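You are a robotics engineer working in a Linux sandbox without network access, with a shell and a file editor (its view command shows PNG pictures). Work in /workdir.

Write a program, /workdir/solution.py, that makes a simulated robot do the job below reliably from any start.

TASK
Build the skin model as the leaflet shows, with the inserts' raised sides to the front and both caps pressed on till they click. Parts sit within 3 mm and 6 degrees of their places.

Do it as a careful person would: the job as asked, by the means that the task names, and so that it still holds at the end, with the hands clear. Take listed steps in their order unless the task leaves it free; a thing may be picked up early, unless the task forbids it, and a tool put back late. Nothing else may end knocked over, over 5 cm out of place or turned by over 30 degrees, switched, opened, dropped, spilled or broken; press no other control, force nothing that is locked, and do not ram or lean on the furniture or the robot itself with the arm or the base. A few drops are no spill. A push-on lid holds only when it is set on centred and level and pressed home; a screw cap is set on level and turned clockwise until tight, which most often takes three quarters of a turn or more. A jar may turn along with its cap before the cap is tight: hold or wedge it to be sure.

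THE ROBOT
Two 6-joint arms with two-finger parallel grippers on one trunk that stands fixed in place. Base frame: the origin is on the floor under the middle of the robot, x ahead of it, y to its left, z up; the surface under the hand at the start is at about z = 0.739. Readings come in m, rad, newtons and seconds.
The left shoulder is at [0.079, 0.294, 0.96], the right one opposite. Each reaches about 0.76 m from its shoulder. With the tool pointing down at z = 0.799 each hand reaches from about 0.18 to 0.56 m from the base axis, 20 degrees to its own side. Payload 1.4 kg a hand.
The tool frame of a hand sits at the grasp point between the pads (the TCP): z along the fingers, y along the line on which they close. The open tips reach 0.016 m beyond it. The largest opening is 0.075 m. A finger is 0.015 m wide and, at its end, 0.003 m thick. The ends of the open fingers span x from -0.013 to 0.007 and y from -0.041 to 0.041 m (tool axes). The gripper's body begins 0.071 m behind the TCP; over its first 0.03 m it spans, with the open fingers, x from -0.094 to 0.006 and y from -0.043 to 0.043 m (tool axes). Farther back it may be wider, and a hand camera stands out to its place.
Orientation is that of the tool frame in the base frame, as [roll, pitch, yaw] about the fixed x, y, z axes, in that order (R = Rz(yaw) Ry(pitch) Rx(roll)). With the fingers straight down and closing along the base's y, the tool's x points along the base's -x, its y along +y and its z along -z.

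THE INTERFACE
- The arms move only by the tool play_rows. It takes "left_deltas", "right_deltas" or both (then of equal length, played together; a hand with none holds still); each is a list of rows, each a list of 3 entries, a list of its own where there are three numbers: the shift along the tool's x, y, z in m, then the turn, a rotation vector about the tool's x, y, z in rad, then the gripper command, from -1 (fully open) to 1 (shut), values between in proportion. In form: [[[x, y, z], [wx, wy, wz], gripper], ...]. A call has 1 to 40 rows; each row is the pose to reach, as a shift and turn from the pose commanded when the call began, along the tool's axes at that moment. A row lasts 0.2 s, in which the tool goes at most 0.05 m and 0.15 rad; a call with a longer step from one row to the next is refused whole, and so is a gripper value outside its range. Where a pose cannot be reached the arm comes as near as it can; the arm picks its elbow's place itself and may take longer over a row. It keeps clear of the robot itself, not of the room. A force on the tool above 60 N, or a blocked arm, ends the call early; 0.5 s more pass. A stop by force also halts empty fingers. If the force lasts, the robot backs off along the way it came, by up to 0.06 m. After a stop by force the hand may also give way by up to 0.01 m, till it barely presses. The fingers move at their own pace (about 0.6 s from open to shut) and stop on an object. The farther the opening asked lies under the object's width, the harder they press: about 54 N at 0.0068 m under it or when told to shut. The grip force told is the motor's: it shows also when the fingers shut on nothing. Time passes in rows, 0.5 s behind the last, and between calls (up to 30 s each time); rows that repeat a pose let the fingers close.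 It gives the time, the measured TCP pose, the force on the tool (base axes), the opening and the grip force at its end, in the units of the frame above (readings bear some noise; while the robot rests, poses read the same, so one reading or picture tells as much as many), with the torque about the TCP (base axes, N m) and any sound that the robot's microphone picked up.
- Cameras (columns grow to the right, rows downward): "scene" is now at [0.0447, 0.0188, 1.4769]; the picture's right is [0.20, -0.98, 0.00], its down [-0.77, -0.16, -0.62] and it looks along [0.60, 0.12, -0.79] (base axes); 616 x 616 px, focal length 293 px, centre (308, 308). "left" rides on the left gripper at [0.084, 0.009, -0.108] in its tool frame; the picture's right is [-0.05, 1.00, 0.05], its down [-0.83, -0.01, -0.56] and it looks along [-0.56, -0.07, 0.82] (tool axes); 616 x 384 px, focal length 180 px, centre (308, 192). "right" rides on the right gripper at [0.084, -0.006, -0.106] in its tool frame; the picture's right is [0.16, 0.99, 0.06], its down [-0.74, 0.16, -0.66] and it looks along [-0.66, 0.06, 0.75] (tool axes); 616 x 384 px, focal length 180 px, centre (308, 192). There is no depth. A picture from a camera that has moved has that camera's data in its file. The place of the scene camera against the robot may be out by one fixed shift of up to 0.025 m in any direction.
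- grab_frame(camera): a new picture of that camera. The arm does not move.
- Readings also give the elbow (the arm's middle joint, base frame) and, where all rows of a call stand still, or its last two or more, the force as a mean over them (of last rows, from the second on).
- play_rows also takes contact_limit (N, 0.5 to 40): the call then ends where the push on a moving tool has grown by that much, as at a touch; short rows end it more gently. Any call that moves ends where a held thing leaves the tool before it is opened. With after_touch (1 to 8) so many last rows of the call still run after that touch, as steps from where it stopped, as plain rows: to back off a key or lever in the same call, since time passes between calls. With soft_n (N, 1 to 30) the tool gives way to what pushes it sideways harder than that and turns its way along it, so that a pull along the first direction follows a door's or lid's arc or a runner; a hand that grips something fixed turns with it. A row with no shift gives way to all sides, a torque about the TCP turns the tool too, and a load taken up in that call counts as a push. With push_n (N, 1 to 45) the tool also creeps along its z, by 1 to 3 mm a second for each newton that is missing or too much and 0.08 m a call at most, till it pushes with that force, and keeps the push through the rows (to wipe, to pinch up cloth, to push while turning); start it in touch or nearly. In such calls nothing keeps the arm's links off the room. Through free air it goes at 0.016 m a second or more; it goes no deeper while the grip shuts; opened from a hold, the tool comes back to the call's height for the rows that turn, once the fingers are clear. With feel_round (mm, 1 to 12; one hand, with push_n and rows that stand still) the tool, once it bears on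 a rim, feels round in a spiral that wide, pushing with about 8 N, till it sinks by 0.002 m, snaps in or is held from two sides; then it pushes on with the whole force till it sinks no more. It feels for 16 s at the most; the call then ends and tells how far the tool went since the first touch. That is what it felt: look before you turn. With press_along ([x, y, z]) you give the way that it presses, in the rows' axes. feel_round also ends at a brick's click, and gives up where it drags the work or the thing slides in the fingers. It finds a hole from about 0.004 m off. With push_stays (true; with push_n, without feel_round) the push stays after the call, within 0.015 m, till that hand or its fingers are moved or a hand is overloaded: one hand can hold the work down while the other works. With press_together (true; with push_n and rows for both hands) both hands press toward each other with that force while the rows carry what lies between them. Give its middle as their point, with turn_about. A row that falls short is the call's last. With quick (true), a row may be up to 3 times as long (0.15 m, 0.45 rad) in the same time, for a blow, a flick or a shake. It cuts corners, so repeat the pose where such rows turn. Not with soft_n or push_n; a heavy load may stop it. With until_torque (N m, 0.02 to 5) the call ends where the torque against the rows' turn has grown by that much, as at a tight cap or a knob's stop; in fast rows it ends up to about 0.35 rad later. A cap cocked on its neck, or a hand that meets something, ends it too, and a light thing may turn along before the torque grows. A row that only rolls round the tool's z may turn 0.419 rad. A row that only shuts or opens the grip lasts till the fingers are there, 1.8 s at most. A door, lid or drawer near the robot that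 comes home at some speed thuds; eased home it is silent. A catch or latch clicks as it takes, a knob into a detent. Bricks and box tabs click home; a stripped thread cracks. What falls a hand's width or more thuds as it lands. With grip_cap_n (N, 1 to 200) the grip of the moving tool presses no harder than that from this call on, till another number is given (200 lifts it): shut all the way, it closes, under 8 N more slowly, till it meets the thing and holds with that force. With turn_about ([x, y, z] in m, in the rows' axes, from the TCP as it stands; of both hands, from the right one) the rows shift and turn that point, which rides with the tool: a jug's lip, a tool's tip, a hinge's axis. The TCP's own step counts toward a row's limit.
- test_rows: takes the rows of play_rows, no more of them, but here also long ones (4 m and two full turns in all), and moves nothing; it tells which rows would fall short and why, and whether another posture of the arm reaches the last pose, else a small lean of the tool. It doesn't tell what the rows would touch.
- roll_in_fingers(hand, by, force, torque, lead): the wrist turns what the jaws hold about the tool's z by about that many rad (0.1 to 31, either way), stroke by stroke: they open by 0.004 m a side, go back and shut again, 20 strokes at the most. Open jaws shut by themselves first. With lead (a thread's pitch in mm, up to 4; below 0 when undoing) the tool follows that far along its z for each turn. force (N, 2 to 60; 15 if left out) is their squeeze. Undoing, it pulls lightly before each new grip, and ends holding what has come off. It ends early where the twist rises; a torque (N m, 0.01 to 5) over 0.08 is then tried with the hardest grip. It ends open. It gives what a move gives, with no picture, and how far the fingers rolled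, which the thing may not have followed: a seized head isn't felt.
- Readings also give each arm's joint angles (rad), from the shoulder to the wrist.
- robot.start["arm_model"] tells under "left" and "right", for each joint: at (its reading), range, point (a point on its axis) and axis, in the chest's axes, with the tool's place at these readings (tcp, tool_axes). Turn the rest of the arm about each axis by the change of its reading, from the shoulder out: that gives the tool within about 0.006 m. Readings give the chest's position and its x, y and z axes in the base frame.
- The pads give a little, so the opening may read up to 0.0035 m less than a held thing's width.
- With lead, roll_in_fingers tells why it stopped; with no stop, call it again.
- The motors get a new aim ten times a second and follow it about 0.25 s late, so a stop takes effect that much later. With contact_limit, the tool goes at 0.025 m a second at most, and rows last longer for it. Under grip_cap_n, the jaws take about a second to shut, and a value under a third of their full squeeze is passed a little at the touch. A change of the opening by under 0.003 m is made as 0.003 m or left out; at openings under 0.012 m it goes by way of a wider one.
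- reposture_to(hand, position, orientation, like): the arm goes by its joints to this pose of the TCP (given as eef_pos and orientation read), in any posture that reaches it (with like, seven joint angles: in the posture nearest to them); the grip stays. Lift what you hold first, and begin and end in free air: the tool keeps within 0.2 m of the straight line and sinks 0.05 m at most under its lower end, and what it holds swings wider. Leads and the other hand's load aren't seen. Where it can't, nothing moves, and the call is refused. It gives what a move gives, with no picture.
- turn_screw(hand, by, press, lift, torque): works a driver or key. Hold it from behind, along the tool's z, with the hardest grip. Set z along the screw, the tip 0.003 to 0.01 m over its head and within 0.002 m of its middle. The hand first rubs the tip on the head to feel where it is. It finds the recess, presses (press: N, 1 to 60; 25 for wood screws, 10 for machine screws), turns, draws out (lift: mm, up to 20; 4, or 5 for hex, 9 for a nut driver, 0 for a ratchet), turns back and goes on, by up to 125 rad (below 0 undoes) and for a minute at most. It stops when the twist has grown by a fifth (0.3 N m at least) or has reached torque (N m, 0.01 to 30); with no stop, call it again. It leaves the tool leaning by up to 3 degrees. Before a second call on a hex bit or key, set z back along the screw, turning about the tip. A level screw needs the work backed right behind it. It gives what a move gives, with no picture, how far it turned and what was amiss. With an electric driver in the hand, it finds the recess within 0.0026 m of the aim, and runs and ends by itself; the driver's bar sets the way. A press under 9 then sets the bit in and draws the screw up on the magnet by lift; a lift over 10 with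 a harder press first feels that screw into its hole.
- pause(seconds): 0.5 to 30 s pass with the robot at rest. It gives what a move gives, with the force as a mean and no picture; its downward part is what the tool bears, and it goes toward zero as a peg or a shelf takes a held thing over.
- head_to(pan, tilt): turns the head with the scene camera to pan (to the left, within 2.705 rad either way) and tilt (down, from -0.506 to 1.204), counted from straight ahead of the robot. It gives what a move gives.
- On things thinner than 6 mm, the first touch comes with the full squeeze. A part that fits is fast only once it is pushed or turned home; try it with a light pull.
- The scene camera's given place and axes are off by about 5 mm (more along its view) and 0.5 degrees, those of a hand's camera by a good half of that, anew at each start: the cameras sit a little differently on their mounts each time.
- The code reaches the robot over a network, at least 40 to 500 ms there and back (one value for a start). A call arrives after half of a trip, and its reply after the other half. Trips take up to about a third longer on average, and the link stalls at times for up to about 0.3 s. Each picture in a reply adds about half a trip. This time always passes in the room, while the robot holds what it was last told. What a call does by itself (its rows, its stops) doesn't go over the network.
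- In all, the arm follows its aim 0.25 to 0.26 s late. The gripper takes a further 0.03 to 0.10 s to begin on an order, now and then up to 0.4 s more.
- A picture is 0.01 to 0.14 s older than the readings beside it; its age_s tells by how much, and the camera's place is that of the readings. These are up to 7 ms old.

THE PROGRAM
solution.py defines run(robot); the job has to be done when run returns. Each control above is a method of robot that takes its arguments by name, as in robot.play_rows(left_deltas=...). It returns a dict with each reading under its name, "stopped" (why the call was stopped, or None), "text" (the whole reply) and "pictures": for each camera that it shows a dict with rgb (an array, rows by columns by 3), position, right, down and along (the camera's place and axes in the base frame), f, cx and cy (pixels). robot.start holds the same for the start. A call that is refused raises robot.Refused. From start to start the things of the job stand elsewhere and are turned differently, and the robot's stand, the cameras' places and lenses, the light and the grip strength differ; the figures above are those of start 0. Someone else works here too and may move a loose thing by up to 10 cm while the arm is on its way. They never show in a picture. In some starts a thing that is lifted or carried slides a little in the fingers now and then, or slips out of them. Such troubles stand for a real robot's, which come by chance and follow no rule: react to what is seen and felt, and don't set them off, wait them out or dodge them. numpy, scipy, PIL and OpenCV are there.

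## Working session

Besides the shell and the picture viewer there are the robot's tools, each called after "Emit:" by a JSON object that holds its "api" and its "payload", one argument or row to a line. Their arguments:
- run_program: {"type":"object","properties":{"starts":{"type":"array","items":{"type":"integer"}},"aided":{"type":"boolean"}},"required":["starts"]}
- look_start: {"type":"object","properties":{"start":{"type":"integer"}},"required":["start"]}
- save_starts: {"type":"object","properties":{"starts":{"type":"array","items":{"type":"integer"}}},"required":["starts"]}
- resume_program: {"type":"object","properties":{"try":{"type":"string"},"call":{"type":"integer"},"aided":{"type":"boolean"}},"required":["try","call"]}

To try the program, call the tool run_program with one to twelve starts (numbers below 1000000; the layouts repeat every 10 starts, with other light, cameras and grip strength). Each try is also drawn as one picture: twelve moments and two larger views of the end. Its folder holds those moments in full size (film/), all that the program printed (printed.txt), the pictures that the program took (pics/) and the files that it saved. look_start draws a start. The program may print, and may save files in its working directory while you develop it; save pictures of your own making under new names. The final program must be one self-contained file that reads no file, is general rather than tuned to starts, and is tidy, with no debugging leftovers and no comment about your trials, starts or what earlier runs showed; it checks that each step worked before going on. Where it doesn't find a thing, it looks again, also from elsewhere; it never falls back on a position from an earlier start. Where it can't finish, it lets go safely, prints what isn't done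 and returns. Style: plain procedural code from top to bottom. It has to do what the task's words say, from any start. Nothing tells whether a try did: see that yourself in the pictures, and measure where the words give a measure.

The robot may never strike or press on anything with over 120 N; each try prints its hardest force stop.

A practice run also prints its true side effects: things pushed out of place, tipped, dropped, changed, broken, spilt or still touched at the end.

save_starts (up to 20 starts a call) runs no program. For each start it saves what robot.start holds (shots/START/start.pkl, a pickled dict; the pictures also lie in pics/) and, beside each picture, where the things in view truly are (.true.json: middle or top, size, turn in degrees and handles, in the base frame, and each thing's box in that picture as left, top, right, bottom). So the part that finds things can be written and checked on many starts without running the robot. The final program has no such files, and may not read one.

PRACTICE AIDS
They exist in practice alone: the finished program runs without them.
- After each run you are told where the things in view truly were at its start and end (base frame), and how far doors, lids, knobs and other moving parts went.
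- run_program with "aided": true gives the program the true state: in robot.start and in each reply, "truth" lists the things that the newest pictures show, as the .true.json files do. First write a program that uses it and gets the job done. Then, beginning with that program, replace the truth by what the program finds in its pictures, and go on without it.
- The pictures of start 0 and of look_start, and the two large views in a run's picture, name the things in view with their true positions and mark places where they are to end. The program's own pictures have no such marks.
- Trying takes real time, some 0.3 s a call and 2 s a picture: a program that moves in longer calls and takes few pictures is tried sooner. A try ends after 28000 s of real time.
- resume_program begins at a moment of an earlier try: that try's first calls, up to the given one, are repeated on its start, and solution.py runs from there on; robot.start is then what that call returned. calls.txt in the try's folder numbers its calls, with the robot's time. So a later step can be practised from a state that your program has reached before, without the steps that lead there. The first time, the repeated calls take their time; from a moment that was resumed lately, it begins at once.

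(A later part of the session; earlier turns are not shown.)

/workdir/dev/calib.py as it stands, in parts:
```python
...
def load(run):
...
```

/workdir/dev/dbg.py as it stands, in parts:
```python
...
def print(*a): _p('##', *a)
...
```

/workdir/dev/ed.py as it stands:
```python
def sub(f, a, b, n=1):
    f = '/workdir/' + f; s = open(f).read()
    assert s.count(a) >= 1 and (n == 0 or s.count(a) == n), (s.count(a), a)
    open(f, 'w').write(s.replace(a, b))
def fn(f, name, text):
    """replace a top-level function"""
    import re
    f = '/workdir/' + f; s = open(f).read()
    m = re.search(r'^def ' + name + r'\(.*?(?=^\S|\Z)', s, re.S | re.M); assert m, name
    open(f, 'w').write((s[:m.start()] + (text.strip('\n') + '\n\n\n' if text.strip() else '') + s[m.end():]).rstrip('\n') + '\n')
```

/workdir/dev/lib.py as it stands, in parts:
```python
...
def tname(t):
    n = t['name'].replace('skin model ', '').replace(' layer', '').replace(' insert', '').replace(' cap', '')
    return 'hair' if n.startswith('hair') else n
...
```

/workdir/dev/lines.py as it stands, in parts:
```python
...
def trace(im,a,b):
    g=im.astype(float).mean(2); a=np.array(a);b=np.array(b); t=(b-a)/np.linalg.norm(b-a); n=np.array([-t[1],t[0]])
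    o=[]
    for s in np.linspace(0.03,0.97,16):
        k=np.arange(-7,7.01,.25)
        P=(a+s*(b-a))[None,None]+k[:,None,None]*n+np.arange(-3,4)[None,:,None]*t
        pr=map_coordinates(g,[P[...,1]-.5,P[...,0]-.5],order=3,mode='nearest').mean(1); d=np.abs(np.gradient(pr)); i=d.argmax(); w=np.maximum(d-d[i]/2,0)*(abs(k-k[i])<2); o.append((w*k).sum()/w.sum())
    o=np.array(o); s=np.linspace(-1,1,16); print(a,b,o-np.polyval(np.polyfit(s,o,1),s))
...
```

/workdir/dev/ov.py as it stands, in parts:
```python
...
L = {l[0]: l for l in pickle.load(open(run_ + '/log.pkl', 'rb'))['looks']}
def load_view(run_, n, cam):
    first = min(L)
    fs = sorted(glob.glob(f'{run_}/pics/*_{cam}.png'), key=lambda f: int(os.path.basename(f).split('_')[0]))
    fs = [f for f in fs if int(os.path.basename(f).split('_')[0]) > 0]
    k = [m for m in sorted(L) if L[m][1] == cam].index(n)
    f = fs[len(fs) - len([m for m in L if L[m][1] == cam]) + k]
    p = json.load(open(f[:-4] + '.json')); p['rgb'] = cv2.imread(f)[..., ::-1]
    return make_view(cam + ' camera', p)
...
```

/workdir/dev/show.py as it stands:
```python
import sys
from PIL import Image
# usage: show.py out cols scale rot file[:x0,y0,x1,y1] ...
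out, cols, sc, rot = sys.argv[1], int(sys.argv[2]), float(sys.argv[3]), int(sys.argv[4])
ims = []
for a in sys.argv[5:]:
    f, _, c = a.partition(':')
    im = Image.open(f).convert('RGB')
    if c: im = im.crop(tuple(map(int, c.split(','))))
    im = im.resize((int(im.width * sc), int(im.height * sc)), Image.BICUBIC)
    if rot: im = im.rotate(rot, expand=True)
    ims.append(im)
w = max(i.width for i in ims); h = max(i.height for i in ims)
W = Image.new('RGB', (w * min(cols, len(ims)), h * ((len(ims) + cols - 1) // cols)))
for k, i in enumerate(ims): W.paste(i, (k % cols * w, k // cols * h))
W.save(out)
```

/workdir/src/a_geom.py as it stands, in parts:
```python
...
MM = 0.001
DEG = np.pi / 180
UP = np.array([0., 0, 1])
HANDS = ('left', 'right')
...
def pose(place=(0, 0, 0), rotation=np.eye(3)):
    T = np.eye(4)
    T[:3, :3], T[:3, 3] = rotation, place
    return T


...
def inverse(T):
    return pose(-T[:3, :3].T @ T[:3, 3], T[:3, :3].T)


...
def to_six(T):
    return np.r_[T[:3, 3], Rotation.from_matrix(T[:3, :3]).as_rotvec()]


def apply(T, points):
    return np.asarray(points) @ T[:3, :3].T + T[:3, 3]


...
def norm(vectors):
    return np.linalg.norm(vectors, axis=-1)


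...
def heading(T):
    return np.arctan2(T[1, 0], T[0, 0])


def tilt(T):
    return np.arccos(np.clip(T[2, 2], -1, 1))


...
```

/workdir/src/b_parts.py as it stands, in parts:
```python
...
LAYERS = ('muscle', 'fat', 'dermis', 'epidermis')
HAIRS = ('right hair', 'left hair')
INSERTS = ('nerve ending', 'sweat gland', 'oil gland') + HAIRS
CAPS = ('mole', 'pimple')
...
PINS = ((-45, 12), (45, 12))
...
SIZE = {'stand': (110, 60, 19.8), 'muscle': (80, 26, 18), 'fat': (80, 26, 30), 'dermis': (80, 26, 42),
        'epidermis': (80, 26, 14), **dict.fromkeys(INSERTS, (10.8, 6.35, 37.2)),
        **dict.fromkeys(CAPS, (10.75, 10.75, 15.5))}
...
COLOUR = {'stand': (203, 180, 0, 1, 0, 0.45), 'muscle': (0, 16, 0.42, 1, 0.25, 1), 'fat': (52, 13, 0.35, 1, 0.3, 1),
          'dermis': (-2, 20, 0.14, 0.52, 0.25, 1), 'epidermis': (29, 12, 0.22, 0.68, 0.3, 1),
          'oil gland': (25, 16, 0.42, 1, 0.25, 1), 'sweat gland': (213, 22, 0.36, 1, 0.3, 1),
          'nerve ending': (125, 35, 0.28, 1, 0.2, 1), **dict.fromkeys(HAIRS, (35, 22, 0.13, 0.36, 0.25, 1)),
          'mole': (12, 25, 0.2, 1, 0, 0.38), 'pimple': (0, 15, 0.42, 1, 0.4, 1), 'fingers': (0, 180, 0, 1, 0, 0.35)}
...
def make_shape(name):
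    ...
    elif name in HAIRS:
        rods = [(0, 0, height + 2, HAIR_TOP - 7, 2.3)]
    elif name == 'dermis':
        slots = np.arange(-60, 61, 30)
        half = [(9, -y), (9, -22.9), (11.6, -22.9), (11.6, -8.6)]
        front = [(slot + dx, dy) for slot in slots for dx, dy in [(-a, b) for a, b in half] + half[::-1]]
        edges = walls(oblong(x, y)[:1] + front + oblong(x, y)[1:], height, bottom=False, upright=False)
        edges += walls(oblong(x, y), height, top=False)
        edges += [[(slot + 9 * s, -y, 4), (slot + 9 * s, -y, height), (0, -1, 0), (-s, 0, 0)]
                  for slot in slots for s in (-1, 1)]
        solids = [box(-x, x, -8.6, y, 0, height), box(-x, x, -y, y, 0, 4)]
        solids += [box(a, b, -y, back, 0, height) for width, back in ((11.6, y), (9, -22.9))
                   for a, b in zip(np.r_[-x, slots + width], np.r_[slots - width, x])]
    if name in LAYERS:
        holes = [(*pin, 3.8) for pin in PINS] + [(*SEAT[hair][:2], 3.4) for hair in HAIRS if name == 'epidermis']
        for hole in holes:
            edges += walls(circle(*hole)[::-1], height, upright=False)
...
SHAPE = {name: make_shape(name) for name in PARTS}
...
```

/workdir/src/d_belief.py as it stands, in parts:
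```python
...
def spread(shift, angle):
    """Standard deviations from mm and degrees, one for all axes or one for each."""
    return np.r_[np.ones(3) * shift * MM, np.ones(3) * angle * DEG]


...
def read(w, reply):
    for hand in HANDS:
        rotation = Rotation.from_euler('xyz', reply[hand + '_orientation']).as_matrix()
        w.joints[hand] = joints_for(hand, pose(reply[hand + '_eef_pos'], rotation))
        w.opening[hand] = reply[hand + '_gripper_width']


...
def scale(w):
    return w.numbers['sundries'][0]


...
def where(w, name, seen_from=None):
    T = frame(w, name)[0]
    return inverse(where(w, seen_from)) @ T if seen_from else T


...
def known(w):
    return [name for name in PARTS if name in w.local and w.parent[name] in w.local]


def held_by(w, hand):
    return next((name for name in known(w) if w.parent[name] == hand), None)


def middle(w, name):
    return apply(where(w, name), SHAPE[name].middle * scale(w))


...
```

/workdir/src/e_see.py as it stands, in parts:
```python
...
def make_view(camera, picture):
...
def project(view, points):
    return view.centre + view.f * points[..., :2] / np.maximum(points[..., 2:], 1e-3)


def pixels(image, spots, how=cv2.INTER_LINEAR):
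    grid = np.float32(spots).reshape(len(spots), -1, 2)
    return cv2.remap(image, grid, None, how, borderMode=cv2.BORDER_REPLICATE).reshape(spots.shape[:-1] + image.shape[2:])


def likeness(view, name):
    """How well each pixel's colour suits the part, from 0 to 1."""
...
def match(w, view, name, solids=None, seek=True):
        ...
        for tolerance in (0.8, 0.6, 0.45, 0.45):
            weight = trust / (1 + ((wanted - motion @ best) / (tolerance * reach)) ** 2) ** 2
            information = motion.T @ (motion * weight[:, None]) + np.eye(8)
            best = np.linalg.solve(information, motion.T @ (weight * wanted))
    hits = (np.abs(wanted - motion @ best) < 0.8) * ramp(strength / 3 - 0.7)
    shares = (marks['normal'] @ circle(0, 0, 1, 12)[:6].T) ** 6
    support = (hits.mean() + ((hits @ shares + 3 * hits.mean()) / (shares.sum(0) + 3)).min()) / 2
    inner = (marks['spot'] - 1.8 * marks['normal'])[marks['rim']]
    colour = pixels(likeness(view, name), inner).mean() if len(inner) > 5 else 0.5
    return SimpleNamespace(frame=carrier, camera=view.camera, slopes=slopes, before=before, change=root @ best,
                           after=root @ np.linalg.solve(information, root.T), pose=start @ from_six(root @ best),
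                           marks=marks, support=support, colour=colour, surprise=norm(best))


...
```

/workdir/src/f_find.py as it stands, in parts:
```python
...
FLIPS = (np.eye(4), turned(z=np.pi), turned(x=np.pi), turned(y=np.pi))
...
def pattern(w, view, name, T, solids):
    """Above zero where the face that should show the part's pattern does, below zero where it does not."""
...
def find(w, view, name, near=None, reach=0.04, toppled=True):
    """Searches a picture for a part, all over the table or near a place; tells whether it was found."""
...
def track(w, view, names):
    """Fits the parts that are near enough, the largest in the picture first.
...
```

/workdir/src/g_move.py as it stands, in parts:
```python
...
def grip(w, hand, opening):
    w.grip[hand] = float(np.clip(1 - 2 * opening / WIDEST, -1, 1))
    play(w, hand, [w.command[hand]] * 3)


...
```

View /workdir/tmp/a.png

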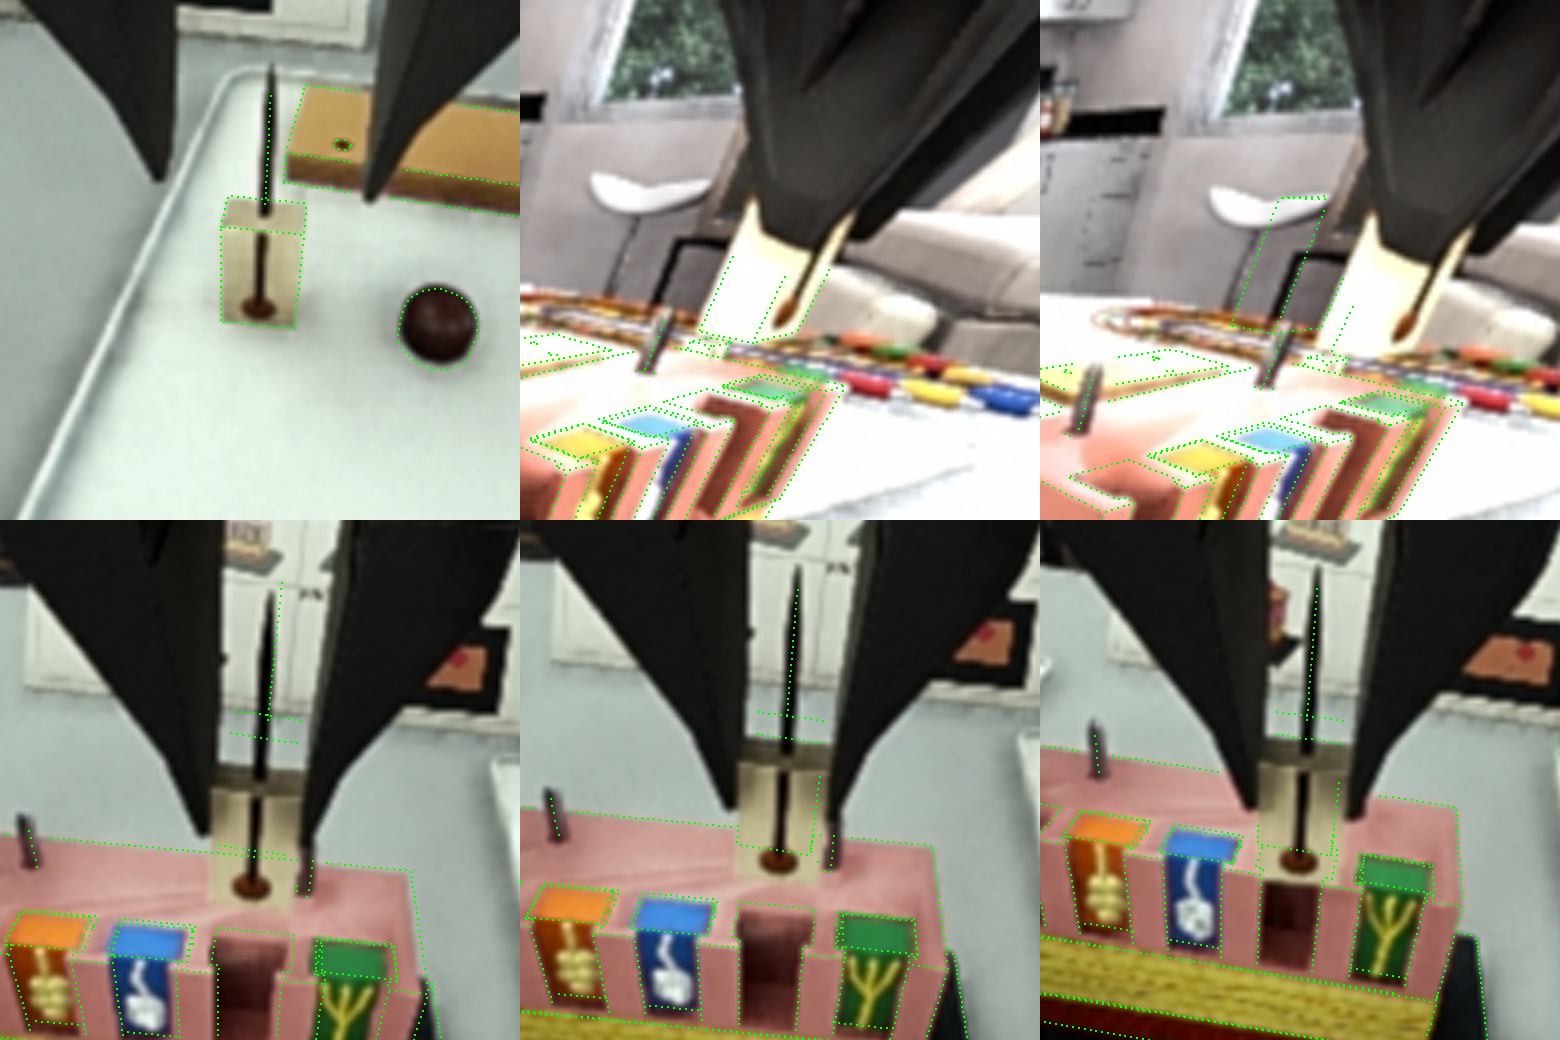

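```bash
cd /workdir && export OMP_NUM_THREADS=1; cat > dev/ev.py <<'EOF'
# events in runs: belief jumps of held parts, true jumps of unheld things, pecks
exec(open('/workdir/dev/lib.py').read())
for r in sys.argv[1:]:
    d = pickle.load(open(r + '/log.pkl', 'rb')); last = {}; out = []; touched = set()
    for n, cam, b, a, truth in d['looks']:
        b, a = (SimpleNamespace(**pickle.loads(x)) for x in (b, a))
        for h in HANDS:
            p = held_by(b, h)
            if p:
                touched.add('hair' if p in HAIRS else p)
                if a.parent.get(p) != h: continue
                e = to_six(a.local[p] @ inverse(b.local[p])) / spread(1, 1); m = (a.local[p] - b.local[p])[:3, 3] / MM
                if norm(m) > 2.2 or norm(e[3:]) > 3: out.append(f'{n}{cam[0]} held {p[:5]} {m.round(1)} {e[3:].round(1)}')
        for t in truth:
            k = tname(t)
            if k == 'hair' or 'plug' in k: continue
            if k in last and k not in touched and norm(np.array(t['centre']) - last[k]['centre']) > 0.004: out.append(f"{n} moved {k} {((np.array(t['centre']) - last[k]['centre']) / MM).round()} {t['yaw'] - last[k]['yaw']}")
            last[k] = t
    tr = open(r + '/trace.txt').read().split('==== STEP ')[1:]
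    print(r[5:], 'pecks', [s.count('deeper') for s in tr], 'looks', [s.count('look ') for s in tr]); print('   ' + '; '.join(' '.join(o.split()) for o in out))
EOF
python dev/ev.py runs/015*; awk '$1>=9 && $1<=30' runs/015_start2/trace.txt | cut -c1-120
```

```text
015_start1 pecks [1, 1, 0] looks [13, 16, 3]
   19r held stand [ 3.4 1.6 -2.8] [-1.8 3.4 -3.7]; 101 moved dermis [-47. -3. 4.] 0.0
015_start2 pecks [1, 1, 1, 1, 1, 1, 1, 1, 1, 2, 1] looks [12, 10, 10, 14, 8, 8, 8, 8, 8, 22, 8]
   20l held stand [-6.4 0.7 2.8] [-1.3 -4.9 -1.9]; 40r held muscl [-0.4 0.3 2.6] [-1.8 -3.8 0.7]; 87 moved dermis [-31. -3. 0.] 0.0; 95r held dermi [-0.3 -0.5 -2.4] [-0.2 0.1 -1.6]; 96l held dermi [-0.3 -2.8 -0.7] [-0.7 -0.2 0.1]; 119l held nerve [-1.6 0. 1.4] [-0.1 -3.1 -0.7]; 154l held sweat [1. 0. 1.] [-0.2 4.1 -0.7]; 200l held right [-19.5 1.4 4.6] [-1.1 1. 3.6]; 201r held right [5.8 0.8 4.8] [ 0.8 2.9 -0.1]; 223l held left [2.7 0.1 5.7] [ 0.1 0.8 -0.2]; 245l held epide [1.5 0.2 2.1] [-1. -2.3 -0.3]; 246r held epide [-1.4 -0.2 -2.8] [0.6 1.9 0.4]; 343l held pimpl [0.8 0.2 0.9] [-1.5 4.2 0.3]
015_start3 pecks [4, 1, 1, 1, 1, 1, 1, 1, 1, 1, 1] looks [16, 12, 16, 8, 8, 8, 8, 8, 12, 8, 10]
   19r held stand [-4.2 0.2 1.3] [ 0.5 -3.1 0.4]; 105 moved dermis [-67. -7. 0.] 0.0; 114r held dermi [ 2.7 -0.2 -0.2] [-0.2 0.4 -1.3]; 115l held dermi [-2.7 -3.9 0.3] [ 0.2 -0.4 0.3]; 122r held dermi [3.1 0.7 0.4] [-0.8 4.1 -2.2]; 220l held right [0.6 0. 1.1] [-0.8 2.5 -1.6]; 264 moved epidermis [-48. -2. 0.] 0.0; 273l held epide [-2.6 0. -0.3] [-0.4 -0.1 0.9]; 273 moved pimple [-8. 4. 0.] 38.0; 274r held epide [ 0.5 0.2 -0.6] [ 0.7 -0.1 4.1]; 299l held mole [ 1.8 -0.4 1.2] [ 2.9 2.1 -0.4]; 303l held mole [ 0.4 -0.1 -0.1] [ 0.2 3. -0.1]
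015_start4 pecks [1, 1, 1, 1, 1, 1, 1, 1, 1, 11, 1] looks [12, 8, 10, 10, 8, 8, 8, 10, 12, 32, 8]
   20l held stand [-2.5 1.2 1.4] [-0.6 -2.8 -0.1]; 62r held fat [0.3 0. 7.5] [ 0.1 -3.4 0.2]; 63l held fat [ 0.6 -0.1 2.3] [ 0.1 -0.2 -0.3]; 112l held nerve [2.2 0.1 1.6] [-0.3 1.4 0.4]; 113r held nerve [-2.1 -0.1 -0.8] [ 0.3 -0.7 0.1]; 140l held sweat [2.2 0.1 1.6] [ 0. 0.9 -0.4]; 163l held oil g [1.4 0.1 2.4] [-0.1 1.1 -0.4]; 209l held left [ 1.1 -0. 1.9] [ 0. 0.3 -0. ]; 234 moved epidermis [-36. -9. 0.] -1.0; 269l held mole [-1.8 0.2 2.1] [-1.1 -2.8 0.1]; 363l held pimpl [ 0.3 -0.5 0.3] [ 3.4 3. -0. ]
015_start5 pecks [1, 2, 1, 1, 1, 0] looks [12, 8, 17, 10, 8, 24]
   20l held stand [-10.5 0.4 6. ] [-2.7 -6.5 -3.6]; 87 moved dermis [-21. 3. 0.] -3.0; 96 moved dermis [-25. 5. 0.] -3.0; 103 moved dermis [-14. 3. 0.] 0.0; 110 moved dermis [-7. 2. 0.] 0.0
015_start6 pecks [1, 1, 1, 2, 1, 1, 1, 1, 1, 1, 1] looks [12, 8, 10, 8, 8, 8, 8, 8, 14, 9, 11]
   20l held stand [-4.8 0.6 2.2] [-1. -3.2 -1.7]; 41r held muscl [ 2.7 0.1 -0.6] [-0.4 0.4 -0.1]; 42l held muscl [-2.5 -0.1 0.6] [ 0.3 -0.6 -0.1]; 85 moved dermis [-12. -3. 0.] 0.0; 93r held dermi [ 2.8 -1.2 -0.1] [0.1 0.2 5.9]; 118l held nerve [-1.1 -0.5 4.2] [ 0.2 -1.2 -4. ]; 166l held oil g [ 0.3 -0.1 2.4] [ 0.1 1.7 -0.6]; 228 moved epidermis [-14. -27. 0.] 1.0; 237 moved epidermis [-39. -7. 0.] -1.0; 237 moved mole [-5. 0. 0.] 0.0; 237 moved pimple [-6. 0. 0.] 1.0; 244 moved epidermis [-16. -3. 0.] -1.0; 244 moved mole [-16. -2. 0.] -4.0; 244 moved pimple [-17. -1. 0.] -1.0; 255 moved mole [-21. 2. 0.] 14.0; 255 moved pimple [-24. 3. 0.] 9.0; 312l held pimpl [-0.3 0.7 1.2] [-4.9 3. 0.9]
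015_start7 pecks [1, 1, 0] looks [12, 16, 10]
   20l held stand [-6.6 -0.3 4.7] [-2. -3.9 -3.6]; 41l held muscl [0.1 0. 2.2] [ 0.5 -1.8 -0.3]; 62r held fat [-2.2 0.2 -1. ] [-2.2 0.1 1. ]; 63l held fat [2.3 0.5 1. ] [ 0.5 -0.2 -0.6]; 79l held fat [ 0.5 -0.3 3.3] [ 0.7 -1.1 -0.1]; 99 moved dermis [-8. 0. 0.] 0.0
015_start8 pecks [1, 1, 1, 1, 1, 1, 1, 1, 1, 1, 1] looks [12, 12, 14, 8, 8, 8, 8, 8, 12, 9, 9]
   20l held stand [-7.7 0.1 2.6] [-0.9 -5.3 -1.6]; 62 moved fat [-12. 1. 0.] 0.0; 96 moved dermis [-71. 2. 0.] 0.0; 110 moved dermis [-21. 1. 0.] 0.0; 256 moved epidermis [-58. 7. 0.] -2.0; 256 moved mole [-10. 1. 0.] 2.0; 256 moved pimple [-12. 1. 0.] 3.0; 263 moved epidermis [-28. 1. 0.] 0.0; 263 moved mole [-28. 0. 0.] 10.0; 263 moved pimple [-28. 1. 0.] 9.0; 297l held mole [ 0. -0.3 1.9] [ 2.4 7. -0.5]; 298r held mole [-0.4 0.2 -0.1] [ 0.1 -3.6 -1.3]
   9   down l [482.  69. 893.] err [-0.1  0.5  1.1] 0.2 F [ 0. -1.  1.]  
  10   look l stan+ musc+ fat+ derm+
  10  pick stand left
  11   down l [481. 112. 836.] err [-0.1 -1.8  0.6] 0.2 F [ 1. -1.  2.]  
  12   grip l 45 45.0
  13   look l stan+ fat+ derm+
  14   down l [481. 114. 812.] err [-0.5  0.4  1.2] 0.3 F [-1.  0.  3.]  
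  15   grip l 0 5.4
  16   move l [472. 118. 813.] err [ -7.7   3.3 -22. ] 2.5 F [  0.  -1. -12.]  
  17  down l [460. 131. 816.] err [-19.3  16.7 -23.8] 6.5 F [-1.  2. -4.]  
  17  put left stand
  17   park right
  18    down r [ 251. -500.  997.] err [ 0.8 -0.1  0.5] 0.3 F [-0.  1.  0.]  
  19   down l [336. 100. 824.] err [-13.9   7.2 -11.5] 3.6 F [-2.  2. -8.]  
  20   look l stan+ musc+ fat+
  21   down l [353.  92. 820.] err [ 1.9 -0.6  1. ] 0.5 F [ 0.  0. -8.]  
  22   move l [353.  93. 814.] err [1.7 0.3 2.9] 0.5 F [-1.  1. -7.]  
  23   move l [352.  93. 811.] err [1.  0.5 2.5] 0.5 F [-0.  1. -1.]  
  23   let_go left
  24    grip l 21 21.2
  25    move l [361.  88. 846.] err [1.4 1.  1.7] 0.3 F [-0. -1. -2.]  
  25  locate stand
  26   down l [360.  40. 894.] err [-0.8  0.   0.8] 0.2 F [-1. -0.  1.]  
  27   grip l 75 74.9
  28   look l stan+(0.99 0.98 4.4 x3 n401) musc+ fat+
  28 fetch muscle
  28  locate muscle
  29   down l [474. 356. 819.] err [0.7 4.  1.3] 0.2 F [ 0. -1.  2.]  
  30   look l musc+ fat+ derm-(0.46 0.43 0.9 x3 n285) stan+
  30  pick muscle left
```

```bash
cd /workdir && export OMP_NUM_THREADS=1; python dev/ov.py runs/015_start5 tmp/a.png 5 "r185:oil gland,40" "185:oil gland,40" "b185:oil gland,40"; python dev/ov.py runs/015_start4 tmp/b.png 2 "b62:fat,100" "62:fat,100" "b63:fat,100" "63:fat,100"; python dev/show.py tmp/c.png 1 1 0 tmp/a.png tmp/b.png; awk '/STEP mole/{p=1} p' runs/015_start4/trace.txt | grep down | cut -c1-130 | sed -n '4,16p'
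```

```text
 268  down r [337.  98. 914.] err [-6.6 -9.9 -2.5] 0.4 F [-2. -4. -0.] rel [ 10.   -6.7  18.7  -0.4   0.1 119.9] 
 271    down r [330.  92. 902.] err [-12.9 -15.9  -0. ] 0.2 F [-2. -4. -0.]  
 272    down r [333.  94. 903.] err [-10.3 -14.6   0.6] 0.4 F [0. 1. 1.] rel [ 14.6 -10.2   6.3   0.4  -0.3 119.4] 
 275    down r [334.  97. 902.] err [ -9.2 -11.7   0. ] 0.2 F [-1. -2.  1.] rel [ 11.7  -9.2   5.8   0.1  -0.2 120.2] 
 276    down r [335.  95. 901.] err [ -8.1 -13.6  -1. ] 0.3 F [-2. -3. -1.] rel [ 13.6  -8.2   4.8  -0.1   0.3 120.2] 
 279    down r [339. 101. 904.] err [-4.5 -7.2  2.3] 0.7 F [-0. -2.  0.] rel [  7.   -4.3   8.1   0.7  -0.3 120.5] 
 280    down r [337. 100. 902.] err [-6.4 -8.2  0.2] 0.2 F [1. 0. 2.] rel [  8.2  -6.4   5.9  -0.1   0.1 120.6] 
 283    down r [337. 100. 900.] err [-6.3 -8.7 -1.3] 0.2 F [-3. -4. -1.] rel [  8.7  -6.3   4.5  -0.2  -0.1 120.7] 
 284    down r [339. 102. 903.] err [-5.  -6.9  2.1] 0.3 F [-0.  0.  2.] rel [  6.8  -5.    7.9   0.4   0.  120.9] 
 287    down r [337. 101. 901.] err [-6.6 -8.1 -0.4] 0.3 F [ 0. -1.  0.] rel [  8.1  -6.7   5.4  -0.3   0.2 121. ] 
 288    down r [337.  99. 901.] err [-6.5 -9.3  0.3] 0.2 F [-2. -3. -1.] rel [  9.4  -6.6   6.   -0.2   0.1 121.2] 
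 291    down r [338. 102. 903.] err [-5.8 -6.9  1.9] 0.5 F [-0. -2. -1.] rel [  6.8  -5.7   7.7   0.5  -0.2 120.9] 
 292    down r [338. 100. 899.] err [-5.2 -9.  -2.2] 0.4 F [-2. -4. -0.] rel [  9.1  -5.3   3.6  -0.5   0.  120.9] 
```

View /workdir/tmp/c.png

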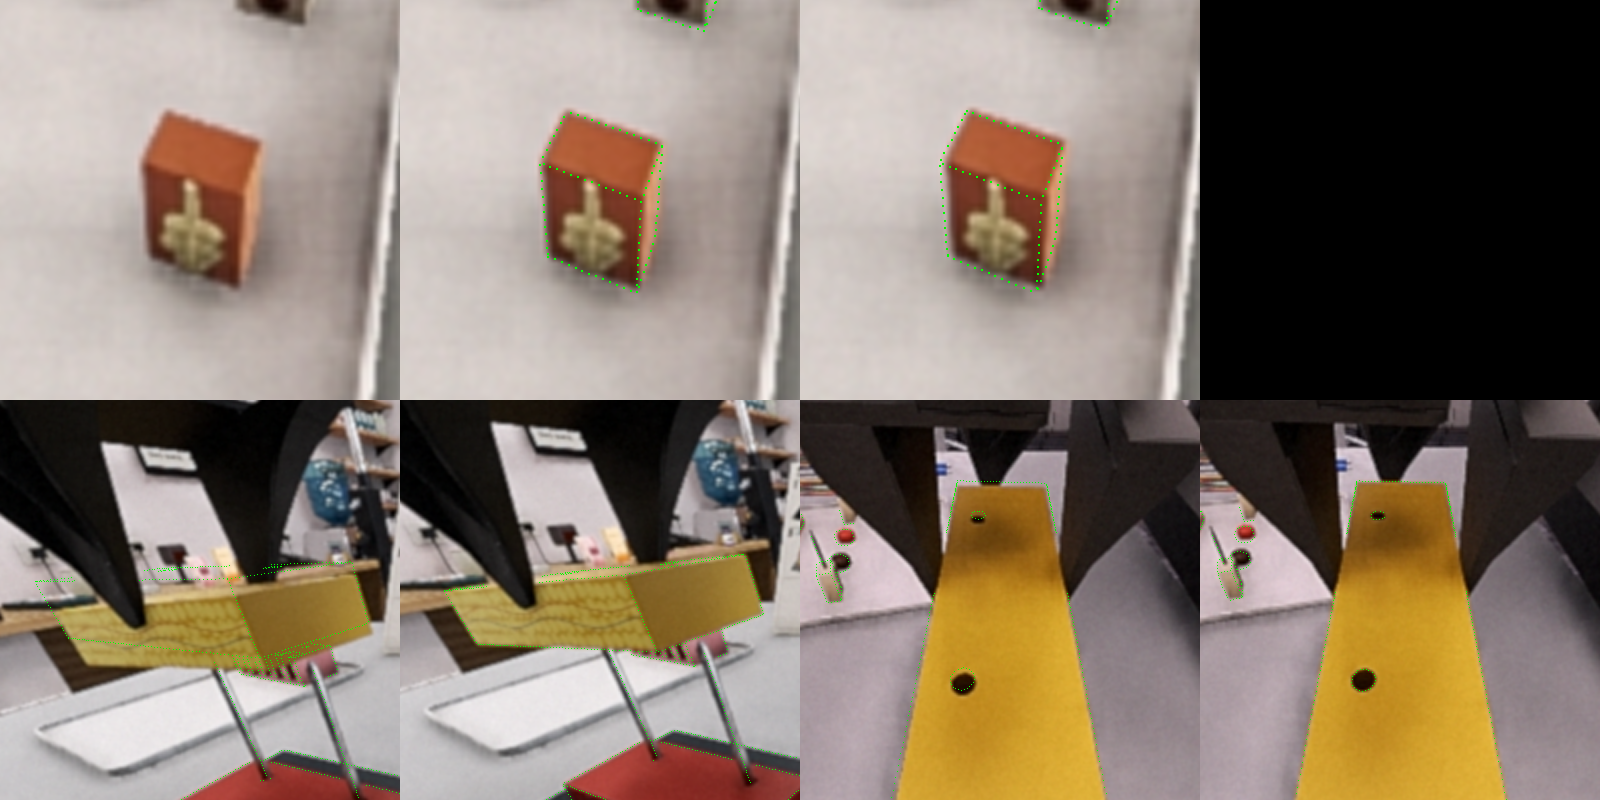

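```bash
cd /workdir && export OMP_NUM_THREADS=1 && cat > /tmp/q.py <<'EOF'
import sys; sys.argv=['', 'runs/015_start5', '', '1']; __name__='x'
exec(open('/workdir/dev/ov.py').read())
w = SimpleNamespace(**pickle.loads(L[185][3])); v=load_view(run_,185,'right')
_m=match
def match(w,v,n,s=None,seek=True):
    f=_m(w,v,n,s,seek); T=where(w,n)
    if f: print(round(heading(T)/DEG), round(tilt(T)/DEG), (middle(w,n)/MM).round(), round(f.support,2), round(f.colour,2), round(f.surprise,1), len(f.marks['line']), pattern(w,v,n,f.pose,s))
    return f
find(w,v,'oil gland',middle(w,'oil gland'))
u=project(v,apply(where(w,'oil gland',v.camera),np.array([[7,-6.4,30],[0,0,37]])*MM)); print(pixels(v.hsv,u))
EOF
python /tmp/q.py
```

```text
84 0 [ 419. -268.  767.] 0.93 0.95 1.5 102 0
72 0 [ 419. -268.  767.] 0.93 0.94 1.6 102 0
96 0 [ 419. -268.  767.] 0.93 0.94 2.3 102 0
60 0 [ 419. -268.  767.] 0.93 0.94 2.3 102 0
-102 0 [ 418. -269.  770.] 0.93 0.95 0.4 103 0.5327132
78 180 [ 418. -269.  770.] 0.96 0.96 0.5 103 1.0
-102 180 [ 418. -269.  770.] 0.95 0.95 0.5 103 0
78 180 [ 417. -269.  770.] 0.96 0.96 0.3 103 1.0
[[20.53  0.61  0.32]
 [44.82  0.38  0.54]]
```

```bash
cd /workdir && export OMP_NUM_THREADS=1 && cat >> dev/lib.py <<'EOF'
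def looks(run_):
    """yields (call, cam, before, after, truth, view_loader)"""
    L = pickle.load(open(run_ + '/log.pkl', 'rb'))['looks']; files = {}
    for cam in ('scene', 'left', 'right'):
        fs = sorted(glob.glob(f'{run_}/pics/*_{cam}.png'), key=lambda f: int(os.path.basename(f).split('_')[0]))
        ns = [l[0] for l in L if l[1] == cam]
        files.update(zip(ns[::-1], fs[::-1]))
    def loader(n, cam):
        def f():
            p = json.load(open(files[n][:-4] + '.json')); p['rgb'] = cv2.imread(files[n])[..., ::-1]
            return make_view(cam + ' camera', p)
        return f
    for n, cam, b, a, truth in L:
        yield n, cam, SimpleNamespace(**pickle.loads(b)), SimpleNamespace(**pickle.loads(a)), truth, loader(n, cam)
EOF
cat > /tmp/q.py <<'EOF'
exec(open('/workdir/dev/lib.py').read())
acc={}
X,Z=np.meshgrid(np.arange(-12,12,0.125),np.arange(40,-2,-0.125))
for r in sorted(glob.glob('runs/015*')):
    for n,cam,b,w,truth,V in looks(r):
        if cam!='right': continue
        for name in INSERTS:
            if name in w.sure and w.parent[name]!='stand' and norm(middle(w,name)-where(w,'right')[:3,3])<0.06 and not (r[-1]=='2' and name in HAIRS):
                v=V(); u=project(v,apply(where(w,name,v.camera),np.dstack([X,0*X-7.3,Z])*MM*scale(w)))
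                acc.setdefault((name.split()[-1] if name in HAIRS else name,w.parent[name]),[]).append(pixels(v.rgb,u))
ims=[]
for k in sorted(acc):
    im=np.mean(acc[k],0).astype(np.uint8); print(k,len(acc[k]))
    for z in range(0,40,5): im[(40-z)*8,::8]=255
    for x in (-10,-5,0,5,10): im[::8,(x+12)*8]=255
    ims.append(im)
cv2.imwrite('tmp/a.png',np.hstack(ims)[...,::-1])
EOF
python /tmp/q.py
```

```text
('hair', 'right') 17
('hair', 'table') 8
('nerve ending', 'right') 17
('nerve ending', 'table') 6
('oil gland', 'right') 10
('oil gland', 'table') 5
('sweat gland', 'right') 12
('sweat gland', 'table') 6
```

View /workdir/tmp/a.png

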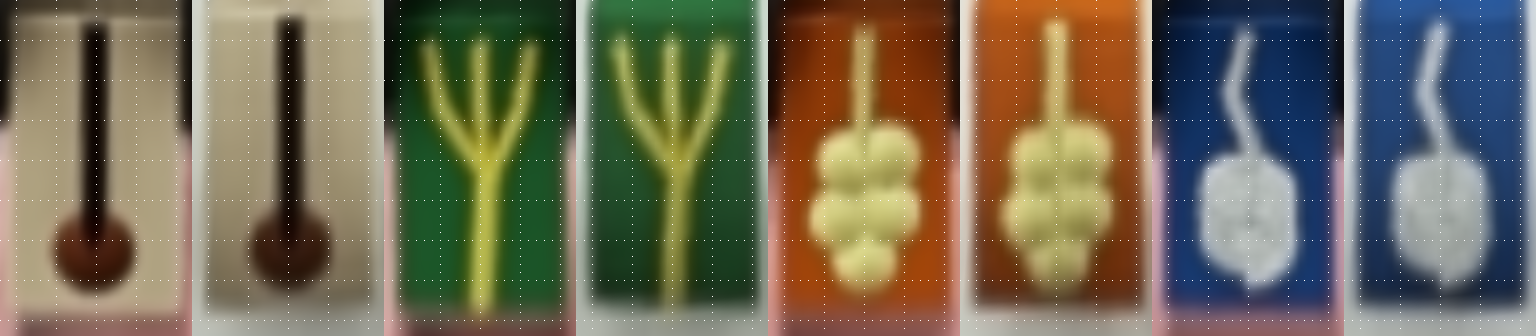

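```bash
cd /workdir && export OMP_NUM_THREADS=1 PYTHONPATH=/workdir/dev && python - <<'EOF'
from ed import *
s=open('/workdir/src/b_parts.py').read()
a=s.index("GLAND = "); b=s.index("\n\ndef box")
s=s[:a]+'''FRONT = (0, -1, 0)
GLAND = (FRONT, [(-3, -7.3, 9), (3, -7.3, 9), (-8, -6.4, 30), (8, -6.4, 30)],
         [(-8.5, -6.4, 8), (8.5, -6.4, 8), (-5, -6.4, 30), (5, -6.4, 30)])
PATTERN = {'stand': (UP, [(x, -40, 20) for x in range(-60, 61, 10)], [(x, 40, 20) for x in range(-60, 61, 10)]),
           'oil gland': GLAND, 'sweat gland': GLAND,
           'nerve ending': (FRONT, [(-5.3, -7.3, 28.5), (5.3, -7.3, 28.5), (0, -7.3, 9)],
                            [(-5.3, -6.4, 9), (5.3, -6.4, 9), (8, -6.4, 20)]),
           **dict.fromkeys(HAIRS, (FRONT, [(-7, -6.4, 22), (7, -6.4, 22)], [(0, -7.3, 8), (0, -7.3, 22)])),
           **{name: (UP, [(x, -1, SIZE[name][2]) for x, _ in PINS], [(*pin, SIZE[name][2]) for pin in PINS])
              for name in LAYERS}}
'''+s[b:]
open('/workdir/src/b_parts.py','w').write(s)
sub('src/b_parts.py', "height), (0, -1, 0), (-s, 0, 0)]", "height), FRONT, (-s, 0, 0)]")
sub('src/e_see.py', """    colour = pixels(likeness(view, name), inner).mean() if len(inner) > 5 else 0.5
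""", """    colour = 0.5
    if len(inner) > 5:
        burnt_out = (pixels(view.rgb, inner).mean(1) > 238) * (COLOUR[name][5] == 1)
        colour = np.maximum(pixels(likeness(view, name), inner), 0.5 * burnt_out).mean()
""")
EOF
cat > /tmp/q.py <<'EOF'
exec(open('/workdir/dev/lib.py').read())
S={}; P={}
_m=match
def match(w,v,n,*a,**k):
    f=_m(w,v,n,*a,**k)
    if f and n not in first:
        first.add(n); p=w.parent[n]; cam=w.parent[v.camera]
        kind='hair' if n in HAIRS else 'insert' if n in INSERTS else 'cap' if n in CAPS else n if p=='stand' or n=='stand' else 'layer'
        role='obs' if cam and w.grip[cam]>0.5 and not held_by(w,cam) else 'own'
        S.setdefault((kind,'held' if p in HANDS else p,role),[]).append((f.support,f.colour,f.surprise))
        if n in INSERTS and role=='own' and p!='stand':
            c=pose(SHAPE[n].middle*scale(w)); P.setdefault(n[-5:]+n[0],[]).append([pattern(w,v,n,f.pose@c@F@inverse(c),[]) for F in (FLIPS[0],FLIPS[3])])
    return f
for r in sorted(glob.glob('runs/015*')):
    for n,cam,b,w,truth,V in looks(r):
        if cam=='scene': continue
        first=set(); track(b,V(),[x for x in known(b) if x in b.sure])
for k in sorted(S):
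    a=np.array(S[k]); print(*k,len(a),'sup',np.percentile(a[:,0],[2,10,50]),'col',np.percentile(a[:,1],[2,10,50]),'sur',np.percentile(a[:,2],[50,90,98]).round(1))
for k in P: print(k,np.percentile(P[k],[0,10,100],axis=0).T.round(1).tolist())
EOF
time python /tmp/q.py
```

```text
Traceback (most recent call last):
  File "/tmp/q.py", line 1, in <module>
    exec(open('/workdir/dev/lib.py').read())
    ~~~~^^^^^^^^^^^^^^^^^^^^^^^^^^^^^^^^^^^^
  File "<string>", line 2, in <module>
  File "/workdir/src/a_geom.py", line 9, in <module>
    import cv2
ModuleNotFoundError: No module named 'cv2'

real	0m0.035s
user	0m0.027s
sys	0m0.008s
```

```bash
cd /workdir && printf '#!/bin/bash\nOMP_NUM_THREADS=1 PYTHONPATH=$PYTHONPATH:/workdir/dev exec python "$@"\n' > py && chmod +x py && time ./py /tmp/q.py
```

```text
cap held obs 38 sup [0.63 0.82 0.91] col [0.61 0.78 0.98] sur [1.  1.7 2.2]
cap held own 40 sup [0.9  0.95 1.  ] col [0.49 0.5  0.84] sur [1.3 2.8 3.4]
cap stand obs 10 sup [0.81 0.82 0.98] col [0.7  0.76 0.97] sur [1.2 1.5 1.6]
cap stand own 11 sup [0.5  0.96 1.  ] col [0.18 0.89 0.99] sur [2.5 3.1 3.6]
cap table own 11 sup [0.96 1.   1.  ] col [0.92 0.92 0.97] sur [1.2 3.3 3.3]
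dermis stand obs 160 sup [0.69 0.73 0.79] col [0.83 0.87 0.94] sur [1.2 2.3 2.6]
dermis stand own 176 sup [0.7  0.75 0.83] col [0.58 0.74 0.95] sur [1.4 2.3 3. ]
epidermis stand obs 55 sup [0.72 0.84 0.89] col [0.45 0.46 0.59] sur [0.9 1.4 2.4]
epidermis stand own 57 sup [0.64 0.66 0.85] col [0.87 0.95 0.98] sur [1.5 2.4 3.9]
fat stand obs 184 sup [0.7  0.78 0.83] col [0.59 0.74 0.96] sur [0.9 1.6 2.1]
fat stand own 223 sup [0.71 0.79 0.89] col [0.52 0.83 0.96] sur [1.  1.9 2.9]
hair held obs 21 sup [0.47 0.64 0.83] col [0.62 0.74 0.95] sur [1.1 3.  4.9]
hair held own 21 sup [0.56 0.76 0.92] col [0.6  0.62 0.9 ] sur [1.  1.9 2.7]
hair stand obs 10 sup [0.76 0.76 0.81] col [0.29 0.46 0.59] sur [0.9 2.3 4.7]
hair stand own 10 sup [0.5  0.89 0.97] col [0.5  0.52 0.75] sur [1.  1.6 1.7]
hair table own 10 sup [0.87 0.88 0.9 ] col [0.87 0.91 0.94] sur [1.7 2.9 3.6]
insert held obs 39 sup [0.61 0.64 0.8 ] col [0.44 0.55 0.67] sur [1.1 1.7 2.2]
insert held own 39 sup [0.79 0.83 0.94] col [0.38 0.51 0.84] sur [0.8 1.5 2. ]
insert stand obs 17 sup [0.46 0.52 0.61] col [0.   0.03 0.32] sur [1.4 1.8 1.8]
insert stand own 17 sup [0.55 0.6  0.67] col [0.57 0.62 0.75] sur [1.3 2.3 2.5]
insert table own 40 sup [0.74 0.9  0.94] col [0.53 0.82 0.94] sur [0.5 2.7 5.4]
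layer held obs 74 sup [0.51 0.59 0.76] col [0.53 0.67 0.9 ] sur [1.8 3.1 3.8]
layer held own 74 sup [0.76 0.83 0.95] col [0.71 0.85 0.98] sur [2.  4.3 9.1]
layer table obs 74 sup [0.88 0.9  0.93] col [0.73 0.77 0.96] sur [0.4 0.8 1.7]
layer table own 320 sup [0.5  0.77 0.91] col [0.6  0.68 0.94] sur [1.6 3.1 4.7]
muscle stand obs 220 sup [0.85 0.88 0.93] col [0.29 0.35 0.73] sur [0.7 1.5 2. ]
muscle stand own 267 sup [0.52 0.57 0.95] col [0.   0.01 0.85] sur [0.8 1.6 2.8]
stand held own 8 sup [0.84 0.85 0.88] col [0.86 0.87 0.91] sur [1.4 2.1 2.2]
stand table obs 238 sup [0.83 0.88 0.98] col [0.89 0.9  0.94] sur [1.4 2.3 3.1]
stand table own 355 sup [0.56 0.78 0.99] col [0.76 0.96 1.  ] sur [1.3 2.6 4. ]
ndingn [[-1.0, 1.0, 1.0], [-1.0, -1.0, -1.0]]
glands [[1.0, 1.0, 1.0], [-1.0, -1.0, -1.0]]
glando [[-1.0, -1.0, 1.0], [-1.0, -1.0, 1.0]]
 hairr [[-1.0, 1.0, 1.0], [1.0, 1.0, 1.0]]
 hairl [[1.0, 1.0, 1.0], [1.0, 1.0, 1.0]]
real	1m51.520s
user	1m46.696s
sys	0m4.163s
```

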